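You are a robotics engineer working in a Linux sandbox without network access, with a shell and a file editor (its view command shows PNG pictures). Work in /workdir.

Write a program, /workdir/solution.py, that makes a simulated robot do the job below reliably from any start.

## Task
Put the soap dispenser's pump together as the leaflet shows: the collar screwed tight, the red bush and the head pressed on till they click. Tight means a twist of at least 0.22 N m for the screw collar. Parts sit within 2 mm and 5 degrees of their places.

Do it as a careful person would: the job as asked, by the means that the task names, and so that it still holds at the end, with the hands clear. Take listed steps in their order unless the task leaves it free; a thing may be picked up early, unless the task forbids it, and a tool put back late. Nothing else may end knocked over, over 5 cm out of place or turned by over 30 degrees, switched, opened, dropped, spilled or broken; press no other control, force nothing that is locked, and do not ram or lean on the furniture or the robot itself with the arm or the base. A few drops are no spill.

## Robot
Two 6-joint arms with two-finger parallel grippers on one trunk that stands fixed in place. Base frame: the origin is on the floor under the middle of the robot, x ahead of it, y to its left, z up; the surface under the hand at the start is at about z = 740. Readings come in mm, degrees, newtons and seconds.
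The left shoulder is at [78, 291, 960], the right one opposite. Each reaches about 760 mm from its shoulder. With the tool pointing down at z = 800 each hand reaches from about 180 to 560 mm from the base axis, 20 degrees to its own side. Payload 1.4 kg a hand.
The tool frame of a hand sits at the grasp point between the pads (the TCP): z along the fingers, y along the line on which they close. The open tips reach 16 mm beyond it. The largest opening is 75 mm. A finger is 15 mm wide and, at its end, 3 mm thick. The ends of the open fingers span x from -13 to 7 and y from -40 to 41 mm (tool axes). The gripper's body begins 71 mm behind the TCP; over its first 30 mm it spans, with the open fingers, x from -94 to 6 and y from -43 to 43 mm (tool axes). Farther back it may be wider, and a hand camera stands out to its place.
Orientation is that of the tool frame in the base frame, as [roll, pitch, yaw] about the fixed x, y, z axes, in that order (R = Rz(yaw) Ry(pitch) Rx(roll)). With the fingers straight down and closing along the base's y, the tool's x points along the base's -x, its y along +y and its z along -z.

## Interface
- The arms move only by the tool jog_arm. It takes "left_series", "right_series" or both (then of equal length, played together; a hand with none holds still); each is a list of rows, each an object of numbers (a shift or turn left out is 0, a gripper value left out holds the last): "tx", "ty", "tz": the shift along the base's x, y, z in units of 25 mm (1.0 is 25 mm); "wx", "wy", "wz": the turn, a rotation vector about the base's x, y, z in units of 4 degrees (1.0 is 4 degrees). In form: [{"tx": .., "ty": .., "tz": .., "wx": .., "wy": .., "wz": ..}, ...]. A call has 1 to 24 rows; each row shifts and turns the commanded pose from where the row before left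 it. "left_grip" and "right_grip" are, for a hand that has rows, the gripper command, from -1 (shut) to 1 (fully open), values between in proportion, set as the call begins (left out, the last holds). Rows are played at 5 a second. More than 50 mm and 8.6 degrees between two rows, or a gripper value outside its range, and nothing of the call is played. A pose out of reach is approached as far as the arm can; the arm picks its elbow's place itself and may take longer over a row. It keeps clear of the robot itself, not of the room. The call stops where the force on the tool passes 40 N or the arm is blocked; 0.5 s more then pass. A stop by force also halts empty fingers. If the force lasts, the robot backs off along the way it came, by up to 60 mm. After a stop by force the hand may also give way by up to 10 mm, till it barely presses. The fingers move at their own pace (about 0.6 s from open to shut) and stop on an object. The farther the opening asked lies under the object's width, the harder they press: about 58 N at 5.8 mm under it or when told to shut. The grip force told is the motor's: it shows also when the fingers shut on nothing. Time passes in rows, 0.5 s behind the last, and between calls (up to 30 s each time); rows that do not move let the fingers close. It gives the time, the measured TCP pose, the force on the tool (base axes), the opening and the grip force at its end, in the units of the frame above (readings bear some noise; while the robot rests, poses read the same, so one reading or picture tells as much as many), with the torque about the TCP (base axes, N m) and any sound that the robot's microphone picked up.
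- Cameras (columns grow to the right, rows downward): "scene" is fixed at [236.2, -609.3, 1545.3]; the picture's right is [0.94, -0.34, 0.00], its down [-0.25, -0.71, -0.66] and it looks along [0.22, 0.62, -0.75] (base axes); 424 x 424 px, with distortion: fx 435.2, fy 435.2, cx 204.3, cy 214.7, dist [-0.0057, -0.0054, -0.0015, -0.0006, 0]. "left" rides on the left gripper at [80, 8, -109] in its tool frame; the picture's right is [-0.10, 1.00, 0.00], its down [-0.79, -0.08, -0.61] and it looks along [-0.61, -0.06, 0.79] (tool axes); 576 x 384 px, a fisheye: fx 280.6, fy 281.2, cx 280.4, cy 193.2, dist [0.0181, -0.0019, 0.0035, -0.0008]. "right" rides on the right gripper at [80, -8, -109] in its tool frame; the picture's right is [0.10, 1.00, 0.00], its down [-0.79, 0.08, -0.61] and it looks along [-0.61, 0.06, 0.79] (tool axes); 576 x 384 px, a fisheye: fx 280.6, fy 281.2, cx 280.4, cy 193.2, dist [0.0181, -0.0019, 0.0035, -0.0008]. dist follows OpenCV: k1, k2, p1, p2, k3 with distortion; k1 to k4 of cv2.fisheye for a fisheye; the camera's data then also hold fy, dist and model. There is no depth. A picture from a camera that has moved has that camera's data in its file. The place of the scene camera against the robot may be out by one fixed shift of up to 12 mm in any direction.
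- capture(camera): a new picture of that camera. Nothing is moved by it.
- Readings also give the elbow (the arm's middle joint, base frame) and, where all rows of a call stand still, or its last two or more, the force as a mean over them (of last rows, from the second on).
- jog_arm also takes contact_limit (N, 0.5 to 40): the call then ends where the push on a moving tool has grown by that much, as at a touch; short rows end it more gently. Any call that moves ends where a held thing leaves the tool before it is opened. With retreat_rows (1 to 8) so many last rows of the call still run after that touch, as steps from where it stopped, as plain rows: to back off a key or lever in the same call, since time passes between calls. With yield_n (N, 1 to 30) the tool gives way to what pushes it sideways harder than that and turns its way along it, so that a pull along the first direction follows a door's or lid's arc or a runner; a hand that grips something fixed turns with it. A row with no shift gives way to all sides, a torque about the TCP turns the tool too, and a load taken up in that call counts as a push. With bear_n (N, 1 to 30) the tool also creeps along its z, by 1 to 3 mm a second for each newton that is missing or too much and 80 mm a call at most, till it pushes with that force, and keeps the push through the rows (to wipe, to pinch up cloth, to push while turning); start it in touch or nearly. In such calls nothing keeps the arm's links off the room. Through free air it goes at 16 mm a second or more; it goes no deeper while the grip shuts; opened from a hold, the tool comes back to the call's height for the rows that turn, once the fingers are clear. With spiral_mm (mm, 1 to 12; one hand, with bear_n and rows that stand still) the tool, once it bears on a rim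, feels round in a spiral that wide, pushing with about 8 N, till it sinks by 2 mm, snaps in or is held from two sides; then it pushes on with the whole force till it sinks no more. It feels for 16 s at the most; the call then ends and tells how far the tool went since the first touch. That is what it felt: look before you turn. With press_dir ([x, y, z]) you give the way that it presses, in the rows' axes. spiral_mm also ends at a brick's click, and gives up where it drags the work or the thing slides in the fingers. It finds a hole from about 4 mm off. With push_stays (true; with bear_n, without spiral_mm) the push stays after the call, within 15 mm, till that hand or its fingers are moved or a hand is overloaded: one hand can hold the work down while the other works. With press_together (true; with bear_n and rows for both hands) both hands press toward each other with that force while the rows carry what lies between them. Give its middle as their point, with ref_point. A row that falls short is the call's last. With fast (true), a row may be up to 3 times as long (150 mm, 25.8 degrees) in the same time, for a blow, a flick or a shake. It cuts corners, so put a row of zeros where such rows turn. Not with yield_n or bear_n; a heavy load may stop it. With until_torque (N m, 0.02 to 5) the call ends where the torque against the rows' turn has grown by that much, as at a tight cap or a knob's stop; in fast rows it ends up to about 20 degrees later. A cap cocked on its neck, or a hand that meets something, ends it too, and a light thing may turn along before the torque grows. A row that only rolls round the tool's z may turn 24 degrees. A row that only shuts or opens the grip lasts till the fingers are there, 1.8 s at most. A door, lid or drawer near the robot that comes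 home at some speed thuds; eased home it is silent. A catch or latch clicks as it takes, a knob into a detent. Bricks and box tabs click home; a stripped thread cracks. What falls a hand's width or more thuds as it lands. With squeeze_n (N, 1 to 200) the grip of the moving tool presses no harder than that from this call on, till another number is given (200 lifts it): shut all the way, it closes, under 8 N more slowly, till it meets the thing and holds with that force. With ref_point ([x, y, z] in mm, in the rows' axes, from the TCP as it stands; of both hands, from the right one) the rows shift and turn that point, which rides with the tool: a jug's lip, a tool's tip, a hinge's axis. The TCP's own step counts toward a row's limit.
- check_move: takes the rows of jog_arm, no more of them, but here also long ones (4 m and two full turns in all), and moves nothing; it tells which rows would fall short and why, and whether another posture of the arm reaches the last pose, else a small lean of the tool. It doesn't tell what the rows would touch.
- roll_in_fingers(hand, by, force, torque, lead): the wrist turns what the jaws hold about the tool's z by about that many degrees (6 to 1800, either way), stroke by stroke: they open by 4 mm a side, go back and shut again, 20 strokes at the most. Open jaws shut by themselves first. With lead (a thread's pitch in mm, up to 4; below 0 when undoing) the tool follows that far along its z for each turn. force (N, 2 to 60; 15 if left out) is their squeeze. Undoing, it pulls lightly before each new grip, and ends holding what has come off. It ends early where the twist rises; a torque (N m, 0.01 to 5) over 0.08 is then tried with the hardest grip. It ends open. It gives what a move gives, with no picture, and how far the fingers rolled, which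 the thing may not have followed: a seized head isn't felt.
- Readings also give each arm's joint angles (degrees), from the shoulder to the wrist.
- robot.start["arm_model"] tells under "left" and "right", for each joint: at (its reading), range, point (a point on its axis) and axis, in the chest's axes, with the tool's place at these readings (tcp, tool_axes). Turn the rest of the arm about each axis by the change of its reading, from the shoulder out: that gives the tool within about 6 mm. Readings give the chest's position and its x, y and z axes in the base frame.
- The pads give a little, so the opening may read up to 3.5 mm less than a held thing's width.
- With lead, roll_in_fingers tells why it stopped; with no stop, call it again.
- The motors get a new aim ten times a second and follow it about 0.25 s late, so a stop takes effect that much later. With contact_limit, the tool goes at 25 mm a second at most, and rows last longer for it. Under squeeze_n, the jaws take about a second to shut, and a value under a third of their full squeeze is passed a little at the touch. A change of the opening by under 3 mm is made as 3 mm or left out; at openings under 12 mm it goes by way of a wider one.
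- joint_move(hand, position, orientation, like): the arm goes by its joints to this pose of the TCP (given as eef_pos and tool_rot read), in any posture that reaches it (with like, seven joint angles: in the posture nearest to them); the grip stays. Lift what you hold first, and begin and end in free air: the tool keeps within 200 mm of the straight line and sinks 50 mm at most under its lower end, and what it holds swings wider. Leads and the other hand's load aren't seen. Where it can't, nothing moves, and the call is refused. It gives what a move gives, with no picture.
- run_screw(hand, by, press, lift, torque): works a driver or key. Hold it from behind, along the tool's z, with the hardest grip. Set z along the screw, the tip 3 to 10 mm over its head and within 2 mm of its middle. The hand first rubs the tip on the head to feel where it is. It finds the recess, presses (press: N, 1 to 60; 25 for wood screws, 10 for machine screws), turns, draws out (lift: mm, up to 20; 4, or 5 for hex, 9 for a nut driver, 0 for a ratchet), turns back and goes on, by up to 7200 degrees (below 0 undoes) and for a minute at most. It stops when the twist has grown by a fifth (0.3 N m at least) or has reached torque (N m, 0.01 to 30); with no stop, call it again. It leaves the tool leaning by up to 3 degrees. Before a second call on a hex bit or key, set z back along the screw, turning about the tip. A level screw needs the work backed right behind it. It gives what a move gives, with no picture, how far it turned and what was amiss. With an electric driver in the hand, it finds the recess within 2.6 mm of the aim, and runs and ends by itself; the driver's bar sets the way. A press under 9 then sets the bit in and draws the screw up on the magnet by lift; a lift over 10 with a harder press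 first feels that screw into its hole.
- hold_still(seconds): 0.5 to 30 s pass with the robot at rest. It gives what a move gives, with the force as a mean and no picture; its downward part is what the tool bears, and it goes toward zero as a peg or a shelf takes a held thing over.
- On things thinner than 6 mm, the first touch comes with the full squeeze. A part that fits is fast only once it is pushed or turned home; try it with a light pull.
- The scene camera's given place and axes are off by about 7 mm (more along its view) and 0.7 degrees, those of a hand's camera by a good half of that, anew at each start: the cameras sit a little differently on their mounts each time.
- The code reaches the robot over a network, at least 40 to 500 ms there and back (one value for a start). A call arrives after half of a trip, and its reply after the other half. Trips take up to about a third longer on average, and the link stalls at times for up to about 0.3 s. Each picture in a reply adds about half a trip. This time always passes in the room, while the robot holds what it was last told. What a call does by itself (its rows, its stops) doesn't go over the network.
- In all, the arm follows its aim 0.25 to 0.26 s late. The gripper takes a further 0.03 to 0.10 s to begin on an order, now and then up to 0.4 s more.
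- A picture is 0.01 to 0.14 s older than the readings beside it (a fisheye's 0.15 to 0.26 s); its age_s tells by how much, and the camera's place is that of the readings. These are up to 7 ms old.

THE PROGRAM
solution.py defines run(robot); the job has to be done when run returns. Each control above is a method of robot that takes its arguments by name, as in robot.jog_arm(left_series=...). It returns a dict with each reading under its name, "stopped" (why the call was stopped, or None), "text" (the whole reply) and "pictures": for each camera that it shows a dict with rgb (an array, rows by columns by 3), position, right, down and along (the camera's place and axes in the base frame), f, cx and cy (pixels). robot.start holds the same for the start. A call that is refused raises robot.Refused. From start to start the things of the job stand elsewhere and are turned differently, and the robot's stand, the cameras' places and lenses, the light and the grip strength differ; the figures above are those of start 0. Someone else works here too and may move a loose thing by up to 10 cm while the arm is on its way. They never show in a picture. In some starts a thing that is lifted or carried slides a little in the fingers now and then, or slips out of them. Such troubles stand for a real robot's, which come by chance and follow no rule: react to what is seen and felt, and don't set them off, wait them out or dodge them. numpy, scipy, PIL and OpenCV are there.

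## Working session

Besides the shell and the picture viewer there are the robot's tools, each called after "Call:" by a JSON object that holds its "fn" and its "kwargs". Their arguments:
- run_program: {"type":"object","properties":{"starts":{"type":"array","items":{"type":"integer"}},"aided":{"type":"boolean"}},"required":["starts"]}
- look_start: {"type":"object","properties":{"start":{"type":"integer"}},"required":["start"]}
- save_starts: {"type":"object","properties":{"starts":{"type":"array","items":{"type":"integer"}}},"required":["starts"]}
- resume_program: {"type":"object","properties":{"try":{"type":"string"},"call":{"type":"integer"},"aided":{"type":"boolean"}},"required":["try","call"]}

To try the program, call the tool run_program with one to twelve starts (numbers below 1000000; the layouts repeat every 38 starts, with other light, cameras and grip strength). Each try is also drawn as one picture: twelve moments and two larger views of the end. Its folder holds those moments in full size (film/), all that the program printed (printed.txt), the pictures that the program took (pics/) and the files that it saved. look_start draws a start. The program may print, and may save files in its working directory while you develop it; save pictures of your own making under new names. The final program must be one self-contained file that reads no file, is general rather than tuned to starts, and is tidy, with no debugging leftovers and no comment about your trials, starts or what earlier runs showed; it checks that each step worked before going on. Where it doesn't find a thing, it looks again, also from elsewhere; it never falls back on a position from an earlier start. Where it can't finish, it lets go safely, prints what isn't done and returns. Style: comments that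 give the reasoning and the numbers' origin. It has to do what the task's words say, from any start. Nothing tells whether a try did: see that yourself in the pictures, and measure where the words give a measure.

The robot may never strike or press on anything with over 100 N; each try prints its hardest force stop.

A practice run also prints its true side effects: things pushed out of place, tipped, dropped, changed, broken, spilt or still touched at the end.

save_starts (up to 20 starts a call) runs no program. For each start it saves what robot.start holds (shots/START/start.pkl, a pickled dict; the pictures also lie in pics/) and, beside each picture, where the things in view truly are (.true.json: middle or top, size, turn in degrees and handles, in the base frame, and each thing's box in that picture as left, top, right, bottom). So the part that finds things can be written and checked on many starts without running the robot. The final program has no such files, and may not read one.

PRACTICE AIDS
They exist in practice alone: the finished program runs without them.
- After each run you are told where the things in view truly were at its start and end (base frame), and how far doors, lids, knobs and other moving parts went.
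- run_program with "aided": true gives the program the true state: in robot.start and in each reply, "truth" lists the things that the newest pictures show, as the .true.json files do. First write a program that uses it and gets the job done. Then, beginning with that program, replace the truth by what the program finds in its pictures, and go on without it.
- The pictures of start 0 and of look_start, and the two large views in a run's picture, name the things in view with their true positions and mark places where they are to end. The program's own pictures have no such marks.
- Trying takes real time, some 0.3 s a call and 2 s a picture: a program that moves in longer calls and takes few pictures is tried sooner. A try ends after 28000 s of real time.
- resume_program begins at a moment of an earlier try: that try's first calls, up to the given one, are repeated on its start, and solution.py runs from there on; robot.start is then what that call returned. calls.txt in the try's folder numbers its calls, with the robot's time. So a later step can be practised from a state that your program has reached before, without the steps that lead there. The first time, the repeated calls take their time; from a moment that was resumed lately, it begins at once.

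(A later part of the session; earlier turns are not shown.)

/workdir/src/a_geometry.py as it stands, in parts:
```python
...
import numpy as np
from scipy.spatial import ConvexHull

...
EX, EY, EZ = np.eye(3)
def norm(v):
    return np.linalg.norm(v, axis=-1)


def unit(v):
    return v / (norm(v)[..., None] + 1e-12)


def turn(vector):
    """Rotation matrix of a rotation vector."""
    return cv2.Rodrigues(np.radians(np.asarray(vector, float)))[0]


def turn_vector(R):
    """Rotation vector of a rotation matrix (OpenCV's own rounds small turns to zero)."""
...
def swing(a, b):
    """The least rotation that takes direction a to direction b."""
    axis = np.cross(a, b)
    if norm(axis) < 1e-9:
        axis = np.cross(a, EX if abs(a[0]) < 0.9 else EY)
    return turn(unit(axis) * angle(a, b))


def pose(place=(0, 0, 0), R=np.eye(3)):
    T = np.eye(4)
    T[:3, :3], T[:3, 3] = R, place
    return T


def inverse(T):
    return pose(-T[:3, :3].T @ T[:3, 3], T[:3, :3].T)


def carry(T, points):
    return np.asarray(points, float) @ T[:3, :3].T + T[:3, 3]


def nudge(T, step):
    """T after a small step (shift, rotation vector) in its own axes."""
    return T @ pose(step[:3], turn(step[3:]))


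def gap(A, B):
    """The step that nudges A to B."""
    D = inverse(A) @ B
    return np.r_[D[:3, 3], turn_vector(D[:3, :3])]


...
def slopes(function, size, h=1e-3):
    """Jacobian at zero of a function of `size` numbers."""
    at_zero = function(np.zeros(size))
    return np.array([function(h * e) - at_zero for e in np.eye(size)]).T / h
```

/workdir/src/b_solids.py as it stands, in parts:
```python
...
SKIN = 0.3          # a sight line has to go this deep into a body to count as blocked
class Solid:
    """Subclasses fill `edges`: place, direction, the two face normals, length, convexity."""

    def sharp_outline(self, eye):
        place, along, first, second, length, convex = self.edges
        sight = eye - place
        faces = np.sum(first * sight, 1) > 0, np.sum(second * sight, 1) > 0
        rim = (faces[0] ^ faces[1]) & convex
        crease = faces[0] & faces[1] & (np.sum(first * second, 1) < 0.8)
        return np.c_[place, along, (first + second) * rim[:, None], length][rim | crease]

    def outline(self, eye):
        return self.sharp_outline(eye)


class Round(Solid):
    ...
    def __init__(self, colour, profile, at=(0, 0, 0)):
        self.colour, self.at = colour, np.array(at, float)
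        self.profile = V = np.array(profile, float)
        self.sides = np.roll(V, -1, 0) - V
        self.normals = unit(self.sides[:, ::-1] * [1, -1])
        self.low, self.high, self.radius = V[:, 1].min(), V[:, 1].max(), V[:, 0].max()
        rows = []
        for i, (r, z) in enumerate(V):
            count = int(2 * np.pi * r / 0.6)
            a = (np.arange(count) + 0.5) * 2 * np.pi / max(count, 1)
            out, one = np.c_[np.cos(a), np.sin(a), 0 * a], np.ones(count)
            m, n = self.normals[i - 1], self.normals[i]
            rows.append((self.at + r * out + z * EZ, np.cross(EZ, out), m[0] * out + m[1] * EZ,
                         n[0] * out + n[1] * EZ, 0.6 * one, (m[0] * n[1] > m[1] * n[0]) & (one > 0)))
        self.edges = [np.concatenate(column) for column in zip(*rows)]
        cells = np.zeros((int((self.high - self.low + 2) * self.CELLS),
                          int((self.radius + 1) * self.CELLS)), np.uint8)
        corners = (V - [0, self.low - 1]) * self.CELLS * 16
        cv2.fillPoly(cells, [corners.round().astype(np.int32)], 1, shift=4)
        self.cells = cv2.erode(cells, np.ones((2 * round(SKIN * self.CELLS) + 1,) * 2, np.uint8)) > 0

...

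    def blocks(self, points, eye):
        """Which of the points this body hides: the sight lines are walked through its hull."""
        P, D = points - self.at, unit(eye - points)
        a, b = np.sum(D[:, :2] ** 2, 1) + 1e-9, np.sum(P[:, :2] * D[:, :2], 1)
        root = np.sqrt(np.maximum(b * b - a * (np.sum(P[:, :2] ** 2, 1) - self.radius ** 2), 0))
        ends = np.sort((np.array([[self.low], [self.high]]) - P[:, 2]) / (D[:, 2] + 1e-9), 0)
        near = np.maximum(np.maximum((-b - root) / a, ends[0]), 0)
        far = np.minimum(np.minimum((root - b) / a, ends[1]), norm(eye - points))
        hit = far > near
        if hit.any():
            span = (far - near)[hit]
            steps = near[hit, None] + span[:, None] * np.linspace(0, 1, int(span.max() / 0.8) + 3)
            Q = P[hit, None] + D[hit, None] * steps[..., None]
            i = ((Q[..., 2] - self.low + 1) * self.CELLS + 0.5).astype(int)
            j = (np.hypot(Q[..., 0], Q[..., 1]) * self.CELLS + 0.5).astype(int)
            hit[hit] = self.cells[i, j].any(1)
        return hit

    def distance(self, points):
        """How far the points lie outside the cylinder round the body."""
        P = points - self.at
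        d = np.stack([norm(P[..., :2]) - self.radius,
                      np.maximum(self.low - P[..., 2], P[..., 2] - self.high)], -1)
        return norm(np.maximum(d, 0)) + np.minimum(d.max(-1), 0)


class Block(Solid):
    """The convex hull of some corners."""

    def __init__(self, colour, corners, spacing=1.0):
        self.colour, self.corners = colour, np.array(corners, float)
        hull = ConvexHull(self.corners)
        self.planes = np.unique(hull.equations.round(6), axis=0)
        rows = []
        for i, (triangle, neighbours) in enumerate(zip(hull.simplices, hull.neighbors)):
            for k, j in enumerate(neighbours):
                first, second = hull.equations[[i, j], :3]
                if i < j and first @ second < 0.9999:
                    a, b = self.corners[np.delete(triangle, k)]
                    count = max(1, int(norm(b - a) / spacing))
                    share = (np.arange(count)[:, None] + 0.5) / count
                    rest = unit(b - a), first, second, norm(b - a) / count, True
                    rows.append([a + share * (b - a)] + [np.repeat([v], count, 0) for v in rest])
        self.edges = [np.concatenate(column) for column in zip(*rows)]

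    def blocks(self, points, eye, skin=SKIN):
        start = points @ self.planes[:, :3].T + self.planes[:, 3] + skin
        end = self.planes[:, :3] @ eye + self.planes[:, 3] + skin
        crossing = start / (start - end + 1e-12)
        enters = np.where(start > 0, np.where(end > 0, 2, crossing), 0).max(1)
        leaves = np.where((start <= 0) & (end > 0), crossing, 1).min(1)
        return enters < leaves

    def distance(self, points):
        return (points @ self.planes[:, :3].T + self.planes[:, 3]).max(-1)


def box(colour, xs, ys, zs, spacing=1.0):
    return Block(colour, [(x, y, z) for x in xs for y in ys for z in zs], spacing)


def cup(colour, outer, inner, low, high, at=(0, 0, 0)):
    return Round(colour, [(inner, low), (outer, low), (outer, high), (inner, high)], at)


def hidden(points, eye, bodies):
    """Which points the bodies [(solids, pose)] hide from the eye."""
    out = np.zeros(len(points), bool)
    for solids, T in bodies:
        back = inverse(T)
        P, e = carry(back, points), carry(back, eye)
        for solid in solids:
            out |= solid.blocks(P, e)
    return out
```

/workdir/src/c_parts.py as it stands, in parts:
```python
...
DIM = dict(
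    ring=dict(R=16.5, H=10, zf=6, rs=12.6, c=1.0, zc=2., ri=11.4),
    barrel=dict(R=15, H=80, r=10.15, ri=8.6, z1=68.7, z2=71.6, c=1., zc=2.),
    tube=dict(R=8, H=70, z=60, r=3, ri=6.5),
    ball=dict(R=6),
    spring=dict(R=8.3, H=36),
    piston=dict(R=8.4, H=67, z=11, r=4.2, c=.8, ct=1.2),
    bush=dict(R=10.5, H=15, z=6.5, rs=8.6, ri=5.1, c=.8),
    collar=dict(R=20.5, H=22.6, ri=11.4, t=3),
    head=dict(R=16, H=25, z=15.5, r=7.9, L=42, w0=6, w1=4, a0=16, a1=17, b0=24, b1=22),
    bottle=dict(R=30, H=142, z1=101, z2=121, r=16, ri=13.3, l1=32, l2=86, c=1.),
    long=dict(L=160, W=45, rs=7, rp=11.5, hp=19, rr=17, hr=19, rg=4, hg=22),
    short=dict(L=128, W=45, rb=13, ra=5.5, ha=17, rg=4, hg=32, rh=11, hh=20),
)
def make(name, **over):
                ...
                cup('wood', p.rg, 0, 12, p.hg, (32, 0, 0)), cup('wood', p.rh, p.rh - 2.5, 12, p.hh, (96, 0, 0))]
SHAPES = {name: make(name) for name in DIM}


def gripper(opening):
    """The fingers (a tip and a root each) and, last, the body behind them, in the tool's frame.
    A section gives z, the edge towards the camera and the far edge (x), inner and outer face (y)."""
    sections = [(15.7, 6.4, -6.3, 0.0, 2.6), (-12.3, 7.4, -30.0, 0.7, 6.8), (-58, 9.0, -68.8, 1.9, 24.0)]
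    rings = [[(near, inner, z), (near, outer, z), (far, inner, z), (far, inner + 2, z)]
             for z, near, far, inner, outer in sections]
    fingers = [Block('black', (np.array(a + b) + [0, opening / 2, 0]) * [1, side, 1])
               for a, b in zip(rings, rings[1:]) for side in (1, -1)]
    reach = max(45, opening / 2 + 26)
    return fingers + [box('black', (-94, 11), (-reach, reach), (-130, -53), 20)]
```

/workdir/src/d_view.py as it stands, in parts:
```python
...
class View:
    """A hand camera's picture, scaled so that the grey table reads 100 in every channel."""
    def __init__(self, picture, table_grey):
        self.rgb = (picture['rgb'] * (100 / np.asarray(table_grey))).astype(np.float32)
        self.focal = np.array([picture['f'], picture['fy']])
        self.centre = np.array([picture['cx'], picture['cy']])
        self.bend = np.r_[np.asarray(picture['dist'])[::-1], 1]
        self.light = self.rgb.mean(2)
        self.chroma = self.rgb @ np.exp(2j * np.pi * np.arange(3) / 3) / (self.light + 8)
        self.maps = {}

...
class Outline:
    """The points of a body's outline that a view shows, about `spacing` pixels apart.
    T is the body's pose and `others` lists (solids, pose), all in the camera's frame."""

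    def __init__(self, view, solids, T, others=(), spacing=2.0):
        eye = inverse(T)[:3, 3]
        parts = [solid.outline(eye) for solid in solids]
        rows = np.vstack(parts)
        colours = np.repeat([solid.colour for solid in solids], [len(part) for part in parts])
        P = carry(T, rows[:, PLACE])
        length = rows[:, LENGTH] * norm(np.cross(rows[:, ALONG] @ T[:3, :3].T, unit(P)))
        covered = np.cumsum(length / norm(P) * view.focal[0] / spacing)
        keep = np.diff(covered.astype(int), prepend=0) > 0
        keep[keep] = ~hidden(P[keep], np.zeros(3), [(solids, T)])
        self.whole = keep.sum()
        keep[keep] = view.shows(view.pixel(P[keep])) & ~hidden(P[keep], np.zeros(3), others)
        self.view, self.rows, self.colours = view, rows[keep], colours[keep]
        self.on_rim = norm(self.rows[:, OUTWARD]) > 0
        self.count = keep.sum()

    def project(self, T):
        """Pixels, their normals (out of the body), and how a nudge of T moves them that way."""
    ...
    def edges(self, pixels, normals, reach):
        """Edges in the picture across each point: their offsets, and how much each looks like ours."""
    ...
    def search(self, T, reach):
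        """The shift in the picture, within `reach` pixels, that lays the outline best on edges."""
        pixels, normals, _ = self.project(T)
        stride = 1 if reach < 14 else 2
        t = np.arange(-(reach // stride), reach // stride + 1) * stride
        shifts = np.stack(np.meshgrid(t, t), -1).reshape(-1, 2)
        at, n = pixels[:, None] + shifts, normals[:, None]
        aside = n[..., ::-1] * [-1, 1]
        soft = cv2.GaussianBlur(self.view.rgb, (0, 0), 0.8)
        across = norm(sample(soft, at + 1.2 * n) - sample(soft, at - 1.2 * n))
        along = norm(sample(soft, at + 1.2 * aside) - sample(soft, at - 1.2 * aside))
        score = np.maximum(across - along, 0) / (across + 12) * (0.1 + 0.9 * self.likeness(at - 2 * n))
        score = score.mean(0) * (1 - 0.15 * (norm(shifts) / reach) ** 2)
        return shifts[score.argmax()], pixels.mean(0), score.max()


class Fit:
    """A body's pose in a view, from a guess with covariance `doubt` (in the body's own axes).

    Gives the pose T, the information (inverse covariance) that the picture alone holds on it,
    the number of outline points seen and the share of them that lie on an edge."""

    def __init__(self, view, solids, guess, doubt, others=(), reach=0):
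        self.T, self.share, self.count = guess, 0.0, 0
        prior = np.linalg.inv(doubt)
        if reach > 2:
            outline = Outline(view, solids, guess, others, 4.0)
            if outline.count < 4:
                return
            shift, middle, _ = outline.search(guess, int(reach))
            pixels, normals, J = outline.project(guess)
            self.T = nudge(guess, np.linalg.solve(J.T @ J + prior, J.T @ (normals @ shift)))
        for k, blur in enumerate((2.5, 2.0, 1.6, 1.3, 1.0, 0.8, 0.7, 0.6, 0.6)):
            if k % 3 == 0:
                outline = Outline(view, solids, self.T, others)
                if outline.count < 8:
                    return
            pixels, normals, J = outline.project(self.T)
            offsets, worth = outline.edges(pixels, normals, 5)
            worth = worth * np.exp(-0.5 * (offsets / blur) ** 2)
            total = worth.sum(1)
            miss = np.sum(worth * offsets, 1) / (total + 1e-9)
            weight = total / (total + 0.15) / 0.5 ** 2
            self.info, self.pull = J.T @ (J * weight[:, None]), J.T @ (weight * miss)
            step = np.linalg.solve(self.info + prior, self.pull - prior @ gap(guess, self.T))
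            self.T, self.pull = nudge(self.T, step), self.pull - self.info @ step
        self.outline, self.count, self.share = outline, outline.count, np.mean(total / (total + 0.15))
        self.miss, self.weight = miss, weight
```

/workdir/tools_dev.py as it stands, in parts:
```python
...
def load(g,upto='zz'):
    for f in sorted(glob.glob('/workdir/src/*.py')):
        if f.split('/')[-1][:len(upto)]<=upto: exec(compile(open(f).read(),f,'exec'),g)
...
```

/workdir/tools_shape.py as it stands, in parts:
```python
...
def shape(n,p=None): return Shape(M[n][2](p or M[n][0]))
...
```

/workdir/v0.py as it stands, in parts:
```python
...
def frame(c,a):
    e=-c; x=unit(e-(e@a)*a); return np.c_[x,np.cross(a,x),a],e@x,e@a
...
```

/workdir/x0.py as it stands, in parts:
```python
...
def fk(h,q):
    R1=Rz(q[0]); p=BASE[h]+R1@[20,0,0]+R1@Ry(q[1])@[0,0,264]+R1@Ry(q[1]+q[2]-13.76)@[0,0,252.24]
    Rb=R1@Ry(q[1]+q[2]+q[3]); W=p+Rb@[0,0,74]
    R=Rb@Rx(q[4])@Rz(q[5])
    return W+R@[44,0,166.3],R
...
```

View /workdir/tmp/a.png

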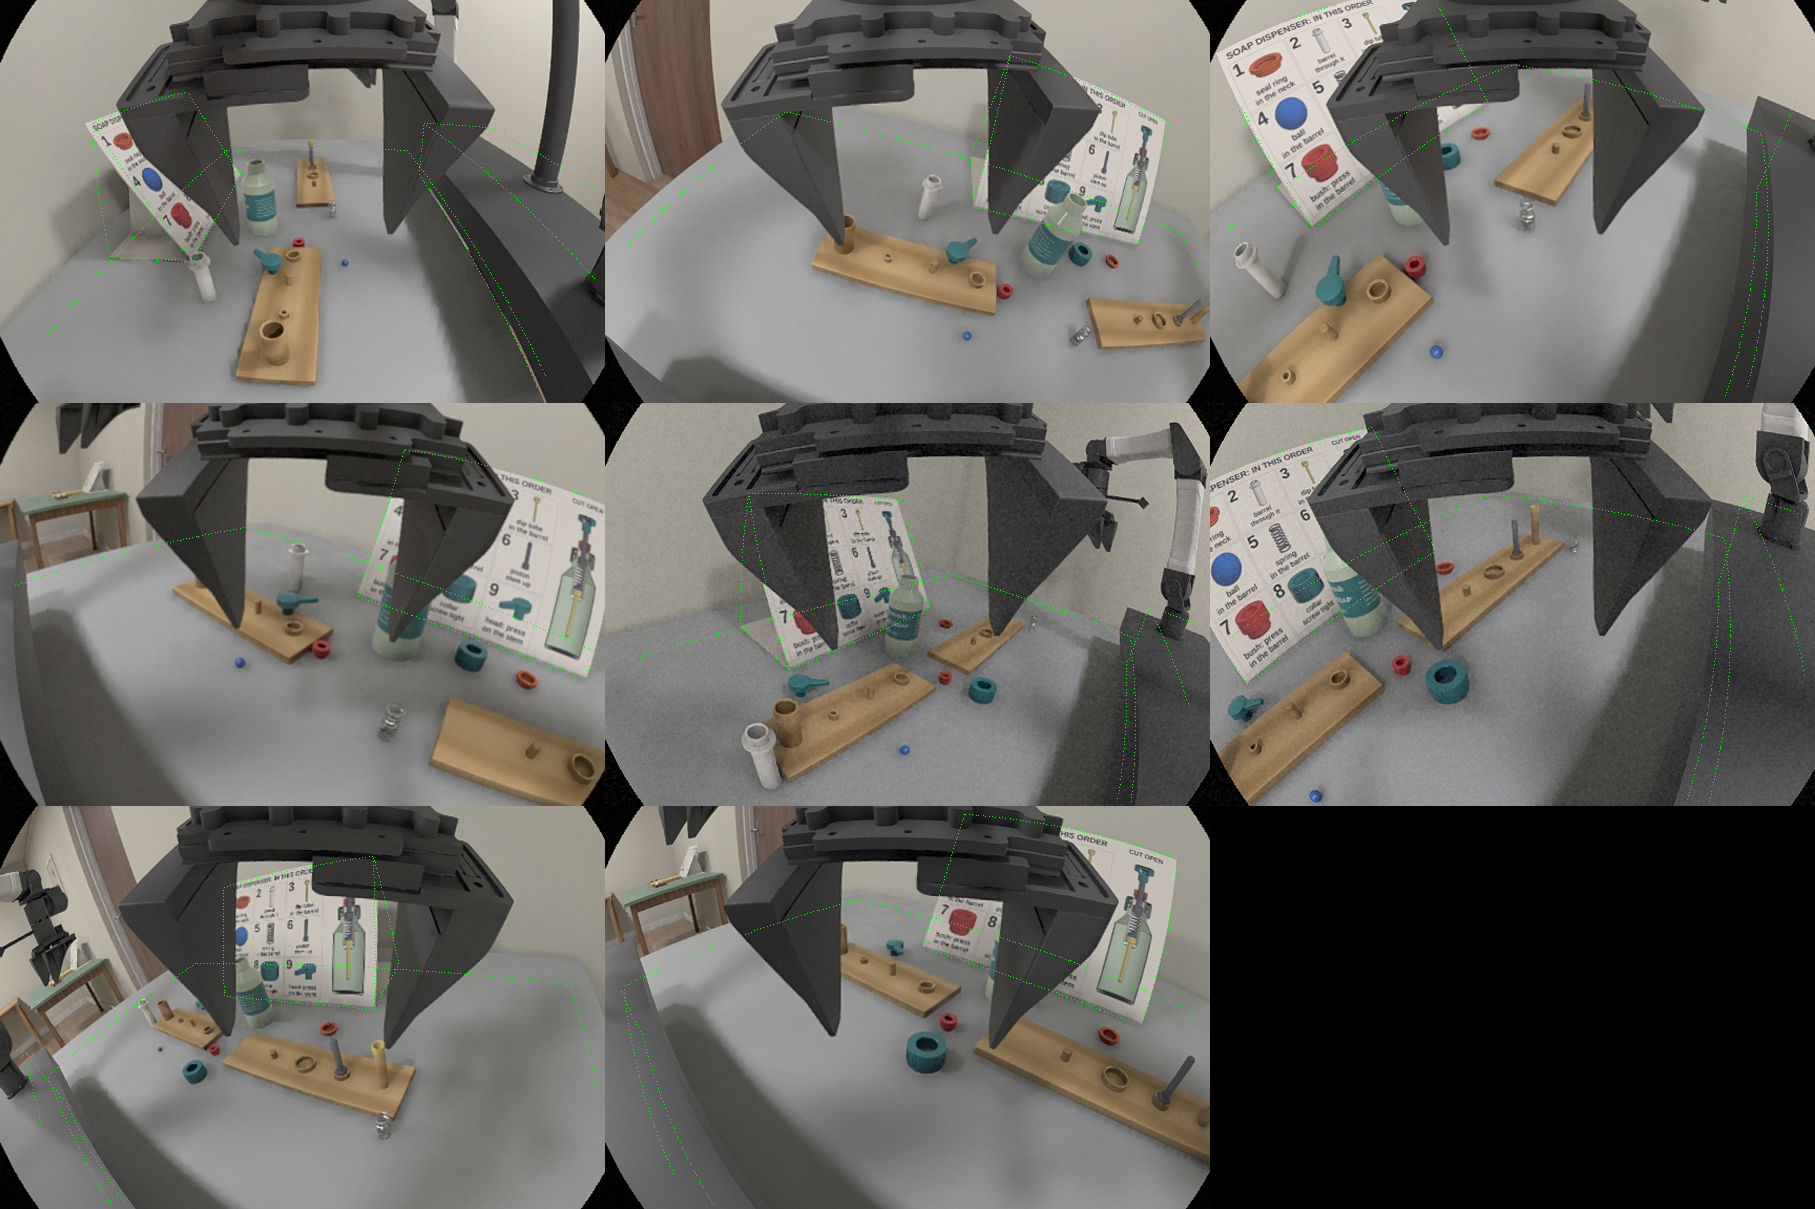

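```bash
cd /workdir && cat > src/e_belief.py <<'EOF'


# ======================================================================================
# The arms' build, and the belief about where everything truly is.
# ======================================================================================

TABLE = 740.0
SIDES = ('left', 'right')
SHOULDERS = {'left': (60, 300, 960), 'right': (60, -300, 960)}
# From robot.start['arm_model']: for each joint the offset that leads to it, its axis and its
# built-in bend.  The joints are base, shoulder, elbow, wrist pitch, wrist yaw and roll.
LINKS = [((0, 0, 0), 2, 0), ((20, 0, 0), 1, 0), ((0, 0, 264), 1, -13.76),
         ((0, 0, 252.24), 1, 13.76), ((0, 0, 74), 0, 0), ((0, 0, 0), 2, 0)]
TOOL = pose((44, 0, 166.3))
# The joints' ranges, less a few degrees; the elbow is also kept off its straight position.
RANGES = np.array([(-140, 140), (-80, 110), (28, 168), (-84, 84), (-84, 84), (-113, 113)])
MOUNTS = {'left': pose((80, 8, -109), turn((-28.50, -31.35, 91.73))),
          'right': pose((80, -8, -109), turn((-30.61, -27.72, 81.03)))}
# Half the slack between each motor and its link, measured with the hand cameras.
SLACK = np.array([0.11, 0.025, 0.0, 0.03, 0.085, 0.03])


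def links(q):
    """The frames behind the six joints and the tool's frame, from the arm's base.  q may be a stack."""
    T, frames = np.eye(4), []
    for j, (offset, axis, bend) in enumerate(LINKS):
        a, u, v = np.radians(q[..., j] + bend), (axis + 1) % 3, (axis + 2) % 3
        step = np.zeros(q.shape[:-1] + (4, 4)) + pose(offset)
        step[..., u, u] = step[..., v, v] = np.cos(a)
        step[..., v, u], step[..., u, v] = np.sin(a), -np.sin(a)
        T = T @ step
        frames.append(T)
    return np.stack(frames + [T @ TOOL], -3)


def joints_for(T):
    """The joint angles for tool poses given from the arm's base; NaN where out of reach."""
    R = T[..., :3, :3]
    x, y, z = np.moveaxis(T[..., :3, 3] - R @ TOOL[:3, 3], -1, 0)
    base = np.arctan2(y, x)
    c, s = np.cos(base)[..., None], np.sin(base)[..., None]
    ahead, aside = c * R[..., 0, :] + s * R[..., 1, :], c * R[..., 1, :] - s * R[..., 0, :]
    dip = np.arctan2(ahead[..., 2], R[..., 2, 2]) % (2 * np.pi)
    upper, fore, wrist = (LINKS[j][0][2] for j in (2, 3, 4))
    r, z = np.hypot(x, y) - LINKS[1][0][0] - wrist * np.sin(dip), z - wrist * np.cos(dip)
    cosine = (r * r + z * z - upper ** 2 - fore ** 2) / (2 * upper * fore)
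    elbow = np.arccos(np.where(np.abs(cosine) < 1, cosine, np.nan))
    shoulder = np.arctan2(r, z) - np.arctan2(fore * np.sin(elbow), upper + fore * np.cos(elbow))
    q = [base, shoulder, elbow, dip - shoulder - elbow, -np.arcsin(np.clip(aside[..., 2], -1, 1)),
         np.arctan2(aside[..., 0], aside[..., 1])]
    return np.degrees(np.stack(q, -1)) - [bend for _, _, bend in LINKS]


def adjoint(T):
    """Turns a nudge of the frame T into the same motion as a nudge of the frame T is given in."""
    A = np.kron(np.eye(2), T[:3, :3])
    A[:3, 3:] = np.radians(np.cross(T[:3, 3], T[:3, :3].T).T)
    return A


def joint_levers(q):
    """The nudge of the tool for one degree of each joint."""
    frames = links(q)
    back = inverse(frames[6])
    return np.array([adjoint(back @ frames[j])[:, 3 + LINKS[j][1]] for j in range(6)]).T


def error_terms(q):
    """How an arm's 16 joint errors add to its motors' angles: six fixed offsets, the droop of the
    four loaded joints (as the sine of their link's lean), and six that wander as the arm moves."""
    lean = np.radians(np.cumsum(q[..., 1:4], -1))
    A = np.zeros(q.shape + (16,)) + np.c_[np.eye(6), np.zeros((6, 4)), np.eye(6)]
    A[..., [1, 2, 3], [6, 7, 8]] = np.sin(lean)
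    A[..., 4, 9] = -np.sin(np.radians(q[..., 4])) * np.cos(lean[..., 2])
    return A


def spread(*deviations):
    return np.diag(np.square(np.array(deviations, float)))


class Known:
    """A pose T, and by J how it is nudged by an error in each number of the belief."""

    def __init__(self, T, J):
        self.T, self.J = T, J

    def __matmul__(self, other):
        if isinstance(other, Known):
            return Known(self.T @ other.T, adjoint(inverse(other.T)) @ self.J + other.J)
        return Known(self.T @ other, adjoint(inverse(other)) @ self.J)

    def seen_from(self, other):
        return Known(inverse(other.T), -adjoint(other.T) @ other.J) @ self


class Belief:
    """One Kalman filter over the arms' errors, the cameras' mounts and the things' poses.

    The readings are several millimetres and degrees off, and the parts fit within one; so every
    picture is used to learn the arms along with the things.  A thing's pose is kept in the frame
    that it moves with: the room's, a hand's or another thing's."""

    WANDER = np.array([0.07, 0.05, 0.05, 0.08, 0.08, 0.08])     # what the model leaves unexplained

    def __init__(self, things):
        names = [side + what for side in SIDES for what in (' base', ' mount', ' joints')] + list(things)
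        ends = np.cumsum([16 if name.endswith('joints') else 6 for name in names])
        self.slots = {name: slice(a, b) for name, a, b in zip(names, np.r_[0, ends], ends)}
        self.cov = np.zeros((ends[-1], ends[-1]))
        self.values, self.frames = {}, {}
        self.motors, self.slack = {}, {side: np.zeros(6) for side in SIDES}
        # The deviations are those of the arms and mounts from one setting-up to the next.
        for side in SIDES:
            self.put(side + ' base', pose(SHOULDERS[side]), spread(8, 5, 4, 0.4, 0.9, 0.4))
            self.put(side + ' mount', MOUNTS[side], spread(2.5, 2.5, 5, 0.35, 0.35, 0.35))
            slot = self.slots[side + ' joints']
            self.values[side + ' joints'] = np.r_[np.zeros(6), 0.2, 0.1, 0.3, 0.3, np.zeros(6)]
            self.cov[slot, slot] = spread(0.8, 0.8, 0.8, 2.5, 2.5, 2.5, 0.4, 0.4, 0.4, 0.4, *self.WANDER)

    def fixed(self, T):
        return Known(T, np.zeros((6, len(self.cov))))

    def own(self, name):
        return Known(self.values[name], np.eye(len(self.cov))[self.slots[name]])

    def put(self, name, known, noise, frame='room'):
        """Sets a pose (plain or Known) within a frame, with added noise in its own axes."""
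        known, slot = known if isinstance(known, Known) else self.fixed(known), self.slots[name]
        across = known.J @ self.cov
        within = across @ known.J.T + noise
        self.cov[slot], self.cov[:, slot] = across, across.T
        self.cov[slot, slot] = within
        self.values[name], self.frames[name] = known.T, frame

    def attach(self, name, frame, noise):
        self.put(name, self.where(name).seen_from(self.where(frame)), noise, frame)

    def loosen(self, name, noise):
        self.cov[self.slots[name], self.slots[name]] += noise

    def forget(self, name):
        self.values.pop(name, None)
        self.frames.pop(name, None)

    def true_joints(self, side, q):
        return q + error_terms(q) @ self.values[side + ' joints']

    def where(self, name):
        """The Known pose in the room of a thing, or of a hand's tool."""
        if name == 'room':
            return self.fixed(np.eye(4))
        if name not in SIDES:
            return self.where(self.frames[name]) @ self.own(name)
        q = self.true_joints(name, self.motors[name]) + self.slack[name]
        arm = self.fixed(links(q)[6])
        arm.J[:, self.slots[name + ' joints']] = joint_levers(q) @ error_terms(self.motors[name])
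        return self.own(name + ' base') @ arm

    def at(self, name):
        """The same as a plain pose."""
        if name == 'room':
            return np.eye(4)
        if name not in SIDES:
            return self.at(self.frames[name]) @ self.values[name]
        return self.values[name + ' base'] @ links(self.true_joints(name, self.motors[name]) + self.slack[name])[6]

    def camera(self, side):
        return self.where(side) @ self.own(side + ' mount')

    def doubt(self, known):
        return known.J @ self.cov @ known.J.T

    def learn(self, known, info, pull):
        """Takes in a measured nudge of a Known pose, as its information and information * nudge."""
        gain = self.cov @ known.J.T @ np.linalg.inv(np.eye(6) + info @ self.doubt(known))
        step = gain @ pull
        self.cov = self.cov - gain @ info @ known.J @ self.cov
        self.cov = (self.cov + self.cov.T) / 2
        for name, value in self.values.items():
            mine = step[self.slots[name]]
            self.values[name] = nudge(value, mine) if value.ndim == 2 else value + mine

    def move(self, side, q):
        """Takes in the motors' new angles.  The links trail them by the slack."""
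        change = q - self.motors.get(side, q)
        slack = np.clip(self.slack[side] - change, -SLACK, SLACK)
        self.shake(side, 1 - np.exp(-norm(change) / 25), 0.3 * np.abs(slack - self.slack[side]))
        self.motors[side], self.slack[side] = q, slack

    def shake(self, side, share, extra=0.0):
        """Forgets a share of the arm's wandering errors."""
        end = self.slots[side + ' joints'].stop
        slot, kept = slice(end - 6, end), 1 - share
        self.values[side + ' joints'][-6:] *= kept
        self.cov[slot] *= kept
        self.cov[:, slot] *= kept
        self.cov[slot, slot] += np.diag((1 - kept ** 2) * self.WANDER ** 2 + extra ** 2)
EOF
cat > src/f_arm.py <<'EOF'


# ======================================================================================
# Moving an arm.
# ======================================================================================

class Trouble(Exception):
    """A step didn't work; the text says how."""


# Friction stops each motor this far short of its aim, give or take SCATTER (degrees).
DEAD_BAND = np.array([0.19, 0.48, 0.40, 0.28, 0.31, 0.25])
SCATTER = 0.13
OPEN = 75.0


def between(A, B, share):
    """The pose part of the way from A to B, on a straight line."""
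    return nudge(A, share * gap(A, B))


class Arm:
    """Moves are planned in the motors' angles and handed over as rows of tool steps, so that each
    joint's dead band can be made up for by itself."""

    def __init__(self, side, robot, belief):
        self.side, self.robot, self.belief = side, robot, belief
        self.other, self.load, self.grey = None, None, None
        self.note(robot.start)
        self.aim = self.q.copy()        # where the motors were last told to go
        self.bias = np.zeros(6)         # the aim, less the reading, at which a motor doesn't push

    @property
    def q(self):
        return self.belief.motors[self.side]

    @property
    def tool(self):
        return self.belief.at(self.side)

    def note(self, reply):
        """Takes the readings of a reply.  The joint angles are rounded to 0.1 degree, which is
        0.7 mm at the tool, so they are refined by the tool's and the elbow's readings."""
        side, mirror = self.side, 1 if self.side == 'right' else -1
        a = reply[side + '_joint angles']
        rough = np.array([mirror * a[0], a[1], a[3], a[4], mirror * (a[5] - 90), mirror * a[6]])
        roll, pitch, yaw = reply[side + '_tool_rot']
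        read = pose(np.subtract(reply[side + '_eef_pos'], SHOULDERS[side]),
                    turn(yaw * EZ) @ turn(pitch * EY) @ turn(roll * EX))
        elbow = np.subtract(reply[side + '_elbow'], SHOULDERS[side])

        def misses(step):
            frames = links(rough + step)
            off = gap(read, frames[6])
            return np.r_[step / 0.04, off[:3] / 0.1, off[3:] / 0.04, (frames[2, :3, 3] - elbow) / 0.1]

        self.belief.move(side, rough - np.linalg.lstsq(slopes(misses, 6), misses(np.zeros(6)), rcond=None)[0])
        self.opening = reply[side + '_grip_width']
        self.force = np.array(reply.get(side + '_mean force', reply[side + '_wrist_force']))
        self.reply = reply

    def motors_for(self, T):
        """The motors' angles that truly put the tool at T (or a stack); NaN where none do."""
        true = joints_for(inverse(self.belief.values[self.side + ' base']) @ T)
        q = true
        for _ in range(2):
            q = q + true - self.belief.true_joints(self.side, q)
        return np.where(((q > RANGES[:, 0]) & (q < RANGES[:, 1])).all(-1, keepdims=True), q, np.nan)

    def frames(self, q):
        return self.belief.values[self.side + ' base'] @ links(self.belief.true_joints(self.side, q))

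    def play(self, aims, opening=None, **options):
        """Sends the motors through the aims, one a row.  Returns why it stopped short, or None."""
        if opening is not None:
            options[self.side + '_grip'] = float(np.clip(2 * opening / OPEN - 1, -1, 1))
        for first in range(0, len(aims), 24):
            batch = np.array([self.aim, *aims[first:first + 24]])
            tools = links(batch)[:, 6]
            steps = [np.r_[(B - A)[:3, 3] / 25, turn_vector(B[:3, :3] @ A[:3, :3].T) / 4]
                     for A, B in zip(tools, tools[1:])]
            rows = [dict(zip(('tx', 'ty', 'tz', 'wx', 'wy', 'wz'), step.tolist())) for step in steps]
            self.note(self.robot.jog_arm(**{self.side + '_series': rows}, **options))
            self.aim = batch[-1]
            # After a stop, or a row that fell short, the robot's own aim is about where the arm is.
            if self.reply['stopped']:
                self.aim = self.q + self.bias
                return self.reply['stopped']
        return None

    def follow(self, path, pace=30.0, free=True, **options):
        """Goes through motor angles, `pace` mm a row at most, leading each joint by its dead band.
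        In `free` air, what is left of the way teaches the bias."""
        aims, start, way = [], self.q, np.zeros(6)
        for a, b in zip([start, *path], path):
            tools = links(a + (b - a) * np.linspace(0, 1, 5)[:, None])[:, 6]
            steps = np.array([gap(A, B) for A, B in zip(tools, tools[1:])])
            count = int(4 * max(norm(steps[:, :3]).max() / pace, norm(steps[:, 3:]).max() / 6.5,
                                np.abs(b - a).max() / 40)) + 1
            way = np.clip((b - a) / 0.1, -1, 1)
            aims += [a + (b - a) * k / count + self.bias + way * DEAD_BAND for k in range(1, count + 1)]
        stopped = self.play(aims + aims[-1:], **options)
        if free and not stopped:
            short = path[-1] - self.q
            if np.abs(short).max() > 2.5:
                self.aim = self.q + self.bias
                return 'fell short'
            self.bias += 0.3 * short * (np.abs(b - a) > 0.3)
        return stopped

    def straight(self, goal, start=None):
        """Motor angles along the straight line to the tool pose `goal`."""
        start = self.tool if start is None else start
        step = gap(start, goal)
        count = int(max(norm(step[:3]) / 10, norm(step[3:]) / 5)) + 1
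        return self.motors_for(np.array([between(start, goal, k / count) for k in range(1, count + 1)]))

    def line(self, goal, pace=15.0, **options):
        path = self.straight(goal)
        if np.isnan(path).any():
            raise Trouble('a straight move leaves the reach of the arm')
        return self.follow(path, pace, **options)

    def step_joints(self, change):
        """A small move of some joints, while the others rest in the middle of their dead bands."""
        way, start = np.sign(change), self.q
        change = change + (way * SLACK + self.belief.slack[self.side]) * (way != 0)
        aim = start + change + self.bias + way * DEAD_BAND
        self.play([(self.aim + aim) / 2, aim])
        self.bias += 0.35 * np.clip(start + change - self.q, -0.5, 0.5)

    def settle(self, goal, tip, across=0.4, along=1.0, tilt=1.0, axis=EZ, tries=10):
        """Brings the tool's point `tip` to where it is in the pose `goal`, within tolerances across
        and along an axis of the room.  Every joint that moves adds its scatter, so each step
        takes the few joints that promise the least error.  Returns whether it got there."""
        to_axis = swing(axis, EZ)
        for attempt in range(tries + 1):
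            T = self.tool
            into = to_axis @ T[:3, :3]
            weigh = np.diag(1 / np.array([across, across, along, tilt, tilt, 5 * tilt]))
            weigh = weigh @ np.kron(np.eye(2), into) @ adjoint(pose(-tip))
            miss = weigh @ gap(T, goal)
            if max(norm(miss[:2]), abs(miss[2]), norm(miss[3:])) < 1:
                return True
            if attempt == tries:
                return False
            levers, best = weigh @ joint_levers(self.q), (np.inf, None)
            for chosen in (np.arange(1, 64)[:, None] >> np.arange(6)) % 2 > 0:
                A, change = levers[:, chosen], np.zeros(6)
                change[chosen] = np.linalg.solve(A.T @ A + 1e-3 * np.eye(chosen.sum()), A.T @ miss)
                # Scatter counts half: an unlucky step can be taken again.
                cost = norm(miss - levers @ change) ** 2 + 0.5 * SCATTER ** 2 * np.sum(A * A)
                best = min(best, (cost, change), key=lambda option: option[0])
            self.step_joints(best[1])

    def fingers(self, opening, squeeze=None):
        options = {} if squeeze is None else {'squeeze_n': squeeze}
        self.play([self.aim] * (1 if squeeze is None else 6), opening, **options)

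    def photo(self):
        picture = self.robot.capture(camera=self.side)['pictures'][self.side]
        return View(picture, self.grey)
EOF
```

```text
(no output)
```

```bash
cd /workdir && python3 - <<'EOF'
s=open('src/b_solids.py').read()
a=s.index('    def distance(self, points):\n        """How far the points lie outside the cylinder'); b=s.index('class Block')
s=s[:a]+'''    def distance(self, points):
        P = points - self.at
        d = np.c_[norm(P[:, :2]), P[:, 2]][:, None] - self.profile
        share = np.clip(np.sum(d * self.sides, 2) / np.sum(self.sides ** 2, 1), 0, 1)
        return norm(d - share[..., None] * self.sides).min(1)


'''+s[b:]
s=s.replace('''        self.edges = [np.concatenate(column) for column in zip(*rows)]
        cells =''','''        self.edges = [np.concatenate(column) for column in zip(*rows)]
        self.middle = self.at + (self.low + self.high) / 2 * EZ
        self.extent = np.hypot(self.radius, (self.high - self.low) / 2)
        cells =''')
s=s.replace('''        hull = ConvexHull(self.corners)
''','''        self.middle = self.corners.mean(0)
        self.extent = norm(self.corners - self.middle).max()
        hull = ConvexHull(self.corners)
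''')
s=s.replace('''"""Subclasses fill `edges`: place, direction, the two face normals, length, convexity."""''','''"""Subclasses give `edges` (place, direction, the two face normals, length, convexity), and
    a ball that holds the body (`middle`, `extent`)."""''')
s=s.replace('''        for solid in solids:
            out |= solid.blocks(P, e)
''','''        sight = unit(P - e)
        for solid in solids:
            near = ~out & (norm(np.cross(sight, solid.middle - e)) < solid.extent)
            if near.any():
                out[near] = solid.blocks(P[near], e)
''')
s=s.replace("def blocks(self, points, eye, skin=SKIN):","def blocks(self, points, eye):").replace("+ skin","+ SKIN")
open('src/b_solids.py','w').write(s)

s=open('src/d_view.py').read()
s=s.replace('''    T is the body's pose and `others` lists (solids, pose), all in the camera's frame."""

    def __init__(self, view, solids, T, others=(), spacing=2.0):''','''    T is the body's pose and `others` lists (solids, pose), all in the camera's frame.
    `trusted` picks the rows of the outline to use."""

    def __init__(self, view, solids, T, others=(), spacing=2.0, trusted=None):''')
s=s.replace('''        covered = np.cumsum(length / norm(P) * view.focal[0] / spacing)
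        keep = np.diff(covered.astype(int), prepend=0) > 0
''','''        covered = np.cumsum(length / norm(P) * view.focal[0] * (1 if trusted is None else trusted(rows)))
        self.spacing = max(spacing, covered[-1] * spacing / 1200)       # long outlines are thinned
        keep = np.diff((covered / self.spacing).astype(int), prepend=0) > 0
''')
s=s.replace('''        return shifts[score.argmax()], pixels.mean(0), score.max()''','''        return shifts[score.argmax()]''')
s=s.replace("soft = cv2.GaussianBlur(self.view.rgb, (0, 0), 0.8)","soft = self.view.soft").replace("        self.light = self.rgb.mean(2)\n","        self.soft = cv2.GaussianBlur(self.rgb, (0, 0), 0.8)\n        self.light = self.rgb.mean(2)\n")
a=s.index('class Fit:')
s=s[:a]+'''class Fit:
    """A body's pose in a view, from a guess with covariance `doubt` (in the body's own axes).

    It holds the pose T; what the picture alone says of the nudge from the guess (`info`, `pull`,
    as Belief.learn takes them); the `count` of outline points in sight; the `share` of them that
    lie on an edge; and the `surprise`, in standard deviations, of the pose found."""

    # Blur and shading move all edges of a body alike, which no number of points averages out:
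    # by about this many pixels sideways, downward and out of the body.
    COMMON = np.array([0.12, 0.12, 0.2])

    def __init__(self, view, solids, guess, doubt, others=(), trusted=None):
        self.T, self.share, self.count, self.surprise = guess, 0.0, 0, np.inf
        prior = np.linalg.inv(doubt)
        outline = Outline(view, solids, guess, others, 4.0, trusted)
        if outline.count < 4:
            return
        _, normals, J = outline.project(guess)
        play = np.sqrt(np.sum(J @ doubt * J, 1).max())
        if play > 1.2:
            shift = outline.search(guess, int(min(3 * play + 1, 40)))
            left = np.linalg.inv(J.T @ J + prior)
            self.T = nudge(guess, left @ J.T @ (normals @ shift))
            bend = J - normals @ np.linalg.lstsq(normals, J, rcond=None)[0]
            play = np.sqrt(np.sum(bend @ doubt * bend, 1).mean())
        start = np.clip(1.5 * play, 1.2, 5)
        # Each point is drawn to the edges near it; `blur` says how near, and shrinks.
        for k, blur in enumerate([*np.geomspace(start, 0.7, 3 + int(2 * start)), 0.7, 0.7]):
            if k % 3 == 0:
                outline = Outline(view, solids, self.T, others, 2.0, trusted)
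                if outline.count < 8:
                    return
            pixels, normals, J = outline.project(self.T)
            offsets, worth = outline.edges(pixels, normals, int(2 * blur + 2))
            worth = worth * np.exp(-0.5 * (offsets / blur) ** 2)
            total = worth.sum(1)
            self.found = total / (total + 0.15)
            misses = np.sum(worth * offsets, 1) / (total + 1e-9) + J @ gap(guess, self.T)
            A = np.c_[J, normals, outline.on_rim]
            weighed = A.T * self.found / 0.5 ** 2
            H, g = weighed @ A, weighed @ misses
            drop = H[:6, 6:] @ np.linalg.inv(H[6:, 6:] + np.diag(self.COMMON ** -2))
            self.info, self.pull = H[:6, :6] - drop @ H[6:, :6], g[:6] - drop @ g[6:]
            step = np.linalg.solve(self.info + prior, self.pull)
            self.T = nudge(guess, step)
        self.outline, self.count, self.share = outline, outline.count, self.found.mean()
        self.surprise = np.sqrt(step @ prior @ step)
'''
open('src/d_view.py','w').write(s)
s=open('src/c_parts.py').read()
s=s.replace("sections = [(15.7, 6.4, -6.3, 0.0, 2.6), (-12.3, 7.4, -30.0, 0.7, 6.8), (-58, 9.0, -68.8, 1.9, 24.0)]","sections = [(15.1, 6.9, -5.9, -0.1, 2.6), (-12.9, 7.9, -29.6, 0.7, 6.8), (-58, 9.5, -67.8, 2.1, 23.7)]")
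s=s.replace("piston=dict(R=8.4, H=67, z=11, r=4.2, c=.8, ct=1.2)","piston=dict(R=8.4, H=67, z=12, r=4.5, c=.8, ct=1.0)")
s=s.replace("head=dict(R=16, H=25, z=15.5, r=7.9, L=42, w0=6, w1=4, a0=16, a1=17, b0=24, b1=22)","head=dict(R=16, H=24.4, z=15.3, r=7.9, L=41.2, w0=6.5, w1=3.4, a0=17, a1=18.5, b0=23.2, b1=23)")
s=s.replace("z1=101, z2=121, r=16, ri=13.3, l1=32, l2=86, c=1.","z1=106, z2=123.9, r=16, ri=13.2, l1=34.5, l2=89.5, c=2.")
s=s.replace("long=dict(L=160, W=45, rs=7, rp=11.5, hp=19, rr=17, hr=19, rg=4, hg=22)","long=dict(L=160, W=44.2, rs=7, rp=11.8, hp=20, rr=16.3, hr=19.6, rg=5.3, hg=25.6)")
s=s.replace("short=dict(L=128, W=45, rb=13, ra=5.5, ha=17, rg=4, hg=32, rh=11, hh=20)","short=dict(L=128, W=44.2, rb=13.7, ra=5, ha=18, rg=4.4, hg=31.4, rh=11.3, hh=20)")
s=s.replace("SHAPES = {name: make(name) for name in DIM}","SHAPES = {name: make(name) for name in DIM}\nSHAPES['leaflet'] = [Block('white', [(x, y, z) for y in (-210, 210) for x, z in ((0, 0), (193, 0), (133, 265))], 4)]")
open('src/c_parts.py','w').write(s)
EOF
cat > src/g_room.py <<'EOF'


# ======================================================================================
# Keeping clear: the arms as balls, against the things as the belief has them.
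# ======================================================================================

STAND = [box('grey', (-200, 140), (-380, 380), (0, 895), 200)] + [
    cup('grey', 75, 0, 895, 1020, (x, y, 0)) for x, y, _ in SHOULDERS.values()]
FAR = 40.0          # clearances are told up to this


def finger_balls(opening):
    """Balls (x, y, z, radius) that fill the two fingers, in the tool's frame."""
    balls = []
    for z in (14.5, 12, 9, 5, 0, -6, -13, -22, -33, -46):
        radius = np.interp(z, (-58, -13, 16), (11, 3.1, 1.3))
        near, far = np.interp(z, (-58, 16), (9.5, 7)) - radius, np.interp(z, (-58, 16), (-68, -5.5)) + radius
        y = opening / 2 + radius + np.interp(z, (-58, 16), (2, 0))
        for x in np.linspace(near, far, int((near - far) / max(2 * radius, 4)) + 2):
            balls += [(x, y, z, radius), (x, -y, z, radius)]
    return np.array(balls)


def arm_balls(side, opening):
    """Balls round an arm, by link.  Those far from the fingertips are made larger, as a small
    turn of the hand moves them more."""
    reach = max(26, opening / 2 + 5)
    body = [(x, y, -76, 27) for x in (-76, -44, -10) for y in np.linspace(-reach, reach, 4)]
    motor = [(-44, 0, -110, 42), (-44, 0, -140, 42)]
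    camera = [(x, MOUNTS[side][1, 3], -111, radius) for x, radius in ((82, 24), (55, 15), (30, 15), (5, 15))]
    return {1: np.array([(0, 0, z, 50) for z in (150, 210)]),
            2: np.array([(0, 0, z, 48) for z in (0, 65, 130, 190, 252)]),
            4: np.array([(0, 0, 0, 48)]),
            6: np.vstack([finger_balls(opening), body, motor, camera])}


def load_balls(name):
    """Balls round a carried thing, in its own frame."""
    balls = []
    for solid in SHAPES[name]:
        if isinstance(solid, Round):
            ends = min(solid.radius / 2, (solid.high - solid.low) / 2)
            heights = np.linspace(solid.low + ends, solid.high - ends, int((solid.high - solid.low) / 10) + 2)
            balls += [(0, 0, z, solid.radius) for z in heights]
        else:
            balls += [(*corner, 3) for corner in solid.corners]
    return np.array(balls)


def placed_balls(arm, q, opening, with_load):
    """Centres (posture, ball, xyz) and radii of an arm's balls for a stack of postures."""
    frames, sets = arm.frames(q), arm_balls(arm.side, opening)
    if with_load and arm.load:
        balls = load_balls(arm.load)
        sets[6] = np.vstack([sets[6], np.c_[carry(arm.belief.values[arm.load], balls[:, :3]), balls[:, 3]]])
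    centres = [np.einsum('nij,mj->nmi', frames[:, k, :3, :3], balls[:, :3]) + frames[:, k, None, :3, 3]
               for k, balls in sets.items()]
    return np.concatenate(centres, 1), np.concatenate([balls[:, 3] for balls in sets.values()])


def ball_clearance(centres, radii, bodies):
    """The least distance, for each row of balls, to the bodies [(solids, pose)]."""
    out = np.full(centres.shape[:2], FAR)
    radii = np.broadcast_to(radii, out.shape)
    for solids, T in bodies:
        back = inverse(T)
        for solid in solids:
            near = norm(centres - carry(T, solid.middle)) < solid.extent + radii + FAR
            if near.any():
                out[near] = np.minimum(out[near], solid.distance(carry(back, centres[near])) - radii[near])
    return out.min(1)


def standing(belief, skip=()):
    """The things that aren't in a hand, as (solids, pose)."""
    return [(SHAPES[name], belief.at(name)) for name in SHAPES
            if name in belief.values and name not in skip and belief.frames[name] not in SIDES]


def clearance(arm, q, opening=None, skip=(), with_load=False, mind_other=True):
    """How far the arm stays from everything, in each of a stack of postures (-FAR if NaN)."""
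    out, real = np.full(len(q), -FAR), ~np.isnan(q).any(1)
    if real.any():
        centres, radii = placed_balls(arm, q[real], arm.opening if opening is None else opening, with_load)
        least = np.minimum((centres[..., 2] - radii).min(1) - TABLE,
                           ball_clearance(centres, radii, standing(arm.belief, skip) + [(STAND, np.eye(4))]))
        out[real] = np.minimum(least, apart(centres, radii, arm.other, arm.other.q[None]) if mind_other else FAR)
    return out


def apart(centres, radii, other, q):
    """The least distance of each row of balls to the other arm in the postures q."""
    theirs, sizes = placed_balls(other, q, other.opening, True)
    # Of the fingers' many small balls, every third will do at this distance.
    mine, used = (radii > 12) | (np.arange(len(radii)) % 3 == 0), (sizes > 12) | (np.arange(len(sizes)) % 3 == 0)
    gaps = cdist(centres[:, mine].reshape(-1, 3), theirs[:, used].reshape(-1, 3)) - np.tile(sizes[used], len(q))
    return (gaps.min(1).reshape(len(centres), -1) - radii[mine]).min(1) - 6


def route(arm, goal, room=14.0):
    """Postures that take the arm and its load to the posture `goal`, `room` mm clear of everything
    (less close to either end, if it begins or ends in a tight place).  None if there is no way."""
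    start = arm.q
    ends = clearance(arm, np.array([start, goal]), with_load=True)
    tips = arm.frames(np.array([start, goal]))[:, 6, :3, 3]

    def free(a, b):
        q = a + (b - a) * np.linspace(0, 1, int(np.abs(b - a).max() / 1.5) + 2)[:, None]
        away = norm(arm.frames(q)[:, 6, None, :3, 3] - tips)
        return (clearance(arm, q, with_load=True) >= np.minimum(room, (ends - 1 + 0.1 * away).min(1))).all()

    def raised(q, shoulder, elbow=0.0):
        return np.clip(q + [0, -shoulder, elbow, shoulder - elbow, 0, 0], *RANGES.T)

    if free(start, goal):
        return [goal]
    lifts = [(7, 0), (14, 0), (14, 10), (22, 0), (25, 20), (32, 10), (40, 30)]
    ups = [q for q in (raised(start, *lift) for lift in lifts) if free(start, q)] + [start]
    downs = [q for q in (raised(goal, *lift) for lift in lifts) if free(q, goal)] + [goal]
    pairs = sorted(((a, b) for a in ups for b in downs), key=lambda p: norm(p[0] - start) + norm(p[1] - goal))
    for a, b in pairs[1:]:
        if free(a, b):
            return [a, b, goal]
    for via in np.random.default_rng(0).normal(HOME[arm.side], (25, 12, 15, 20, 20, 25), (60, 6)):
        via = np.clip(via, *RANGES.T)
        if clearance(arm, via[None], with_load=True)[0] > room:
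            a = next((q for q in ups if free(q, via)), None)
            b = next((q for q in downs if a is not None and free(via, q)), None)
            if b is not None:
                return [a, via, b, goal]
    return None


def hand_turn(heading, pitch):
    """The hand with its fingers down, then swung forward by `pitch`, seen to face `heading`."""
    return turn(heading * EZ) @ turn(-pitch * EY) @ np.diag([-1.0, 1, -1])


# Where an arm waits: above its own side of the table, clear of the middle.
HOME = {side: joints_for(pose((250, 40 * sign, 60), hand_turn(0, 15))) for side, sign in zip(SIDES, (1, -1))}


def travel(arm, goal, pace=35.0):
    path = route(arm, goal)
    if path is None:
        raise Trouble('no free way for the %s arm' % arm.side)
    stopped = arm.follow(path, pace)
    if stopped:
        raise Trouble('the %s arm stopped: %s' % (arm.side, stopped))
EOF
sed -i 's/^from scipy.spatial import ConvexHull/from scipy.spatial import ConvexHull\nfrom scipy.spatial.distance import cdist/' src/a_geometry.py
python3 - <<'EOF'
import sys; sys.path.insert(0,'/workdir')
from tools_dev import *; load(globals()); import x0,time
q=np.array([20,10,100,40,15,-30.]); T=links(q)[6]; print(joints_for(T), T[:3,3]+SHOULDERS['left']-x0.fk('left',q)[0], HOME)
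print(np.abs(joint_levers(q)-slopes(lambda d:gap(T,links(q+d)[6]),6)).max(), len(finger_balls(30)))
EOF
```

```text
[ 20.  10. 100.  40.  15. -30.] [ 0.  0. -0.] {'left': array([  9.11,  -7.62, 101.82,  70.98,   2.35,   8.8 ]), 'right': array([ -9.11,  -7.62, 101.82,  70.98,  -2.35,  -8.8 ])}
5.561932941278158e-05 106
```

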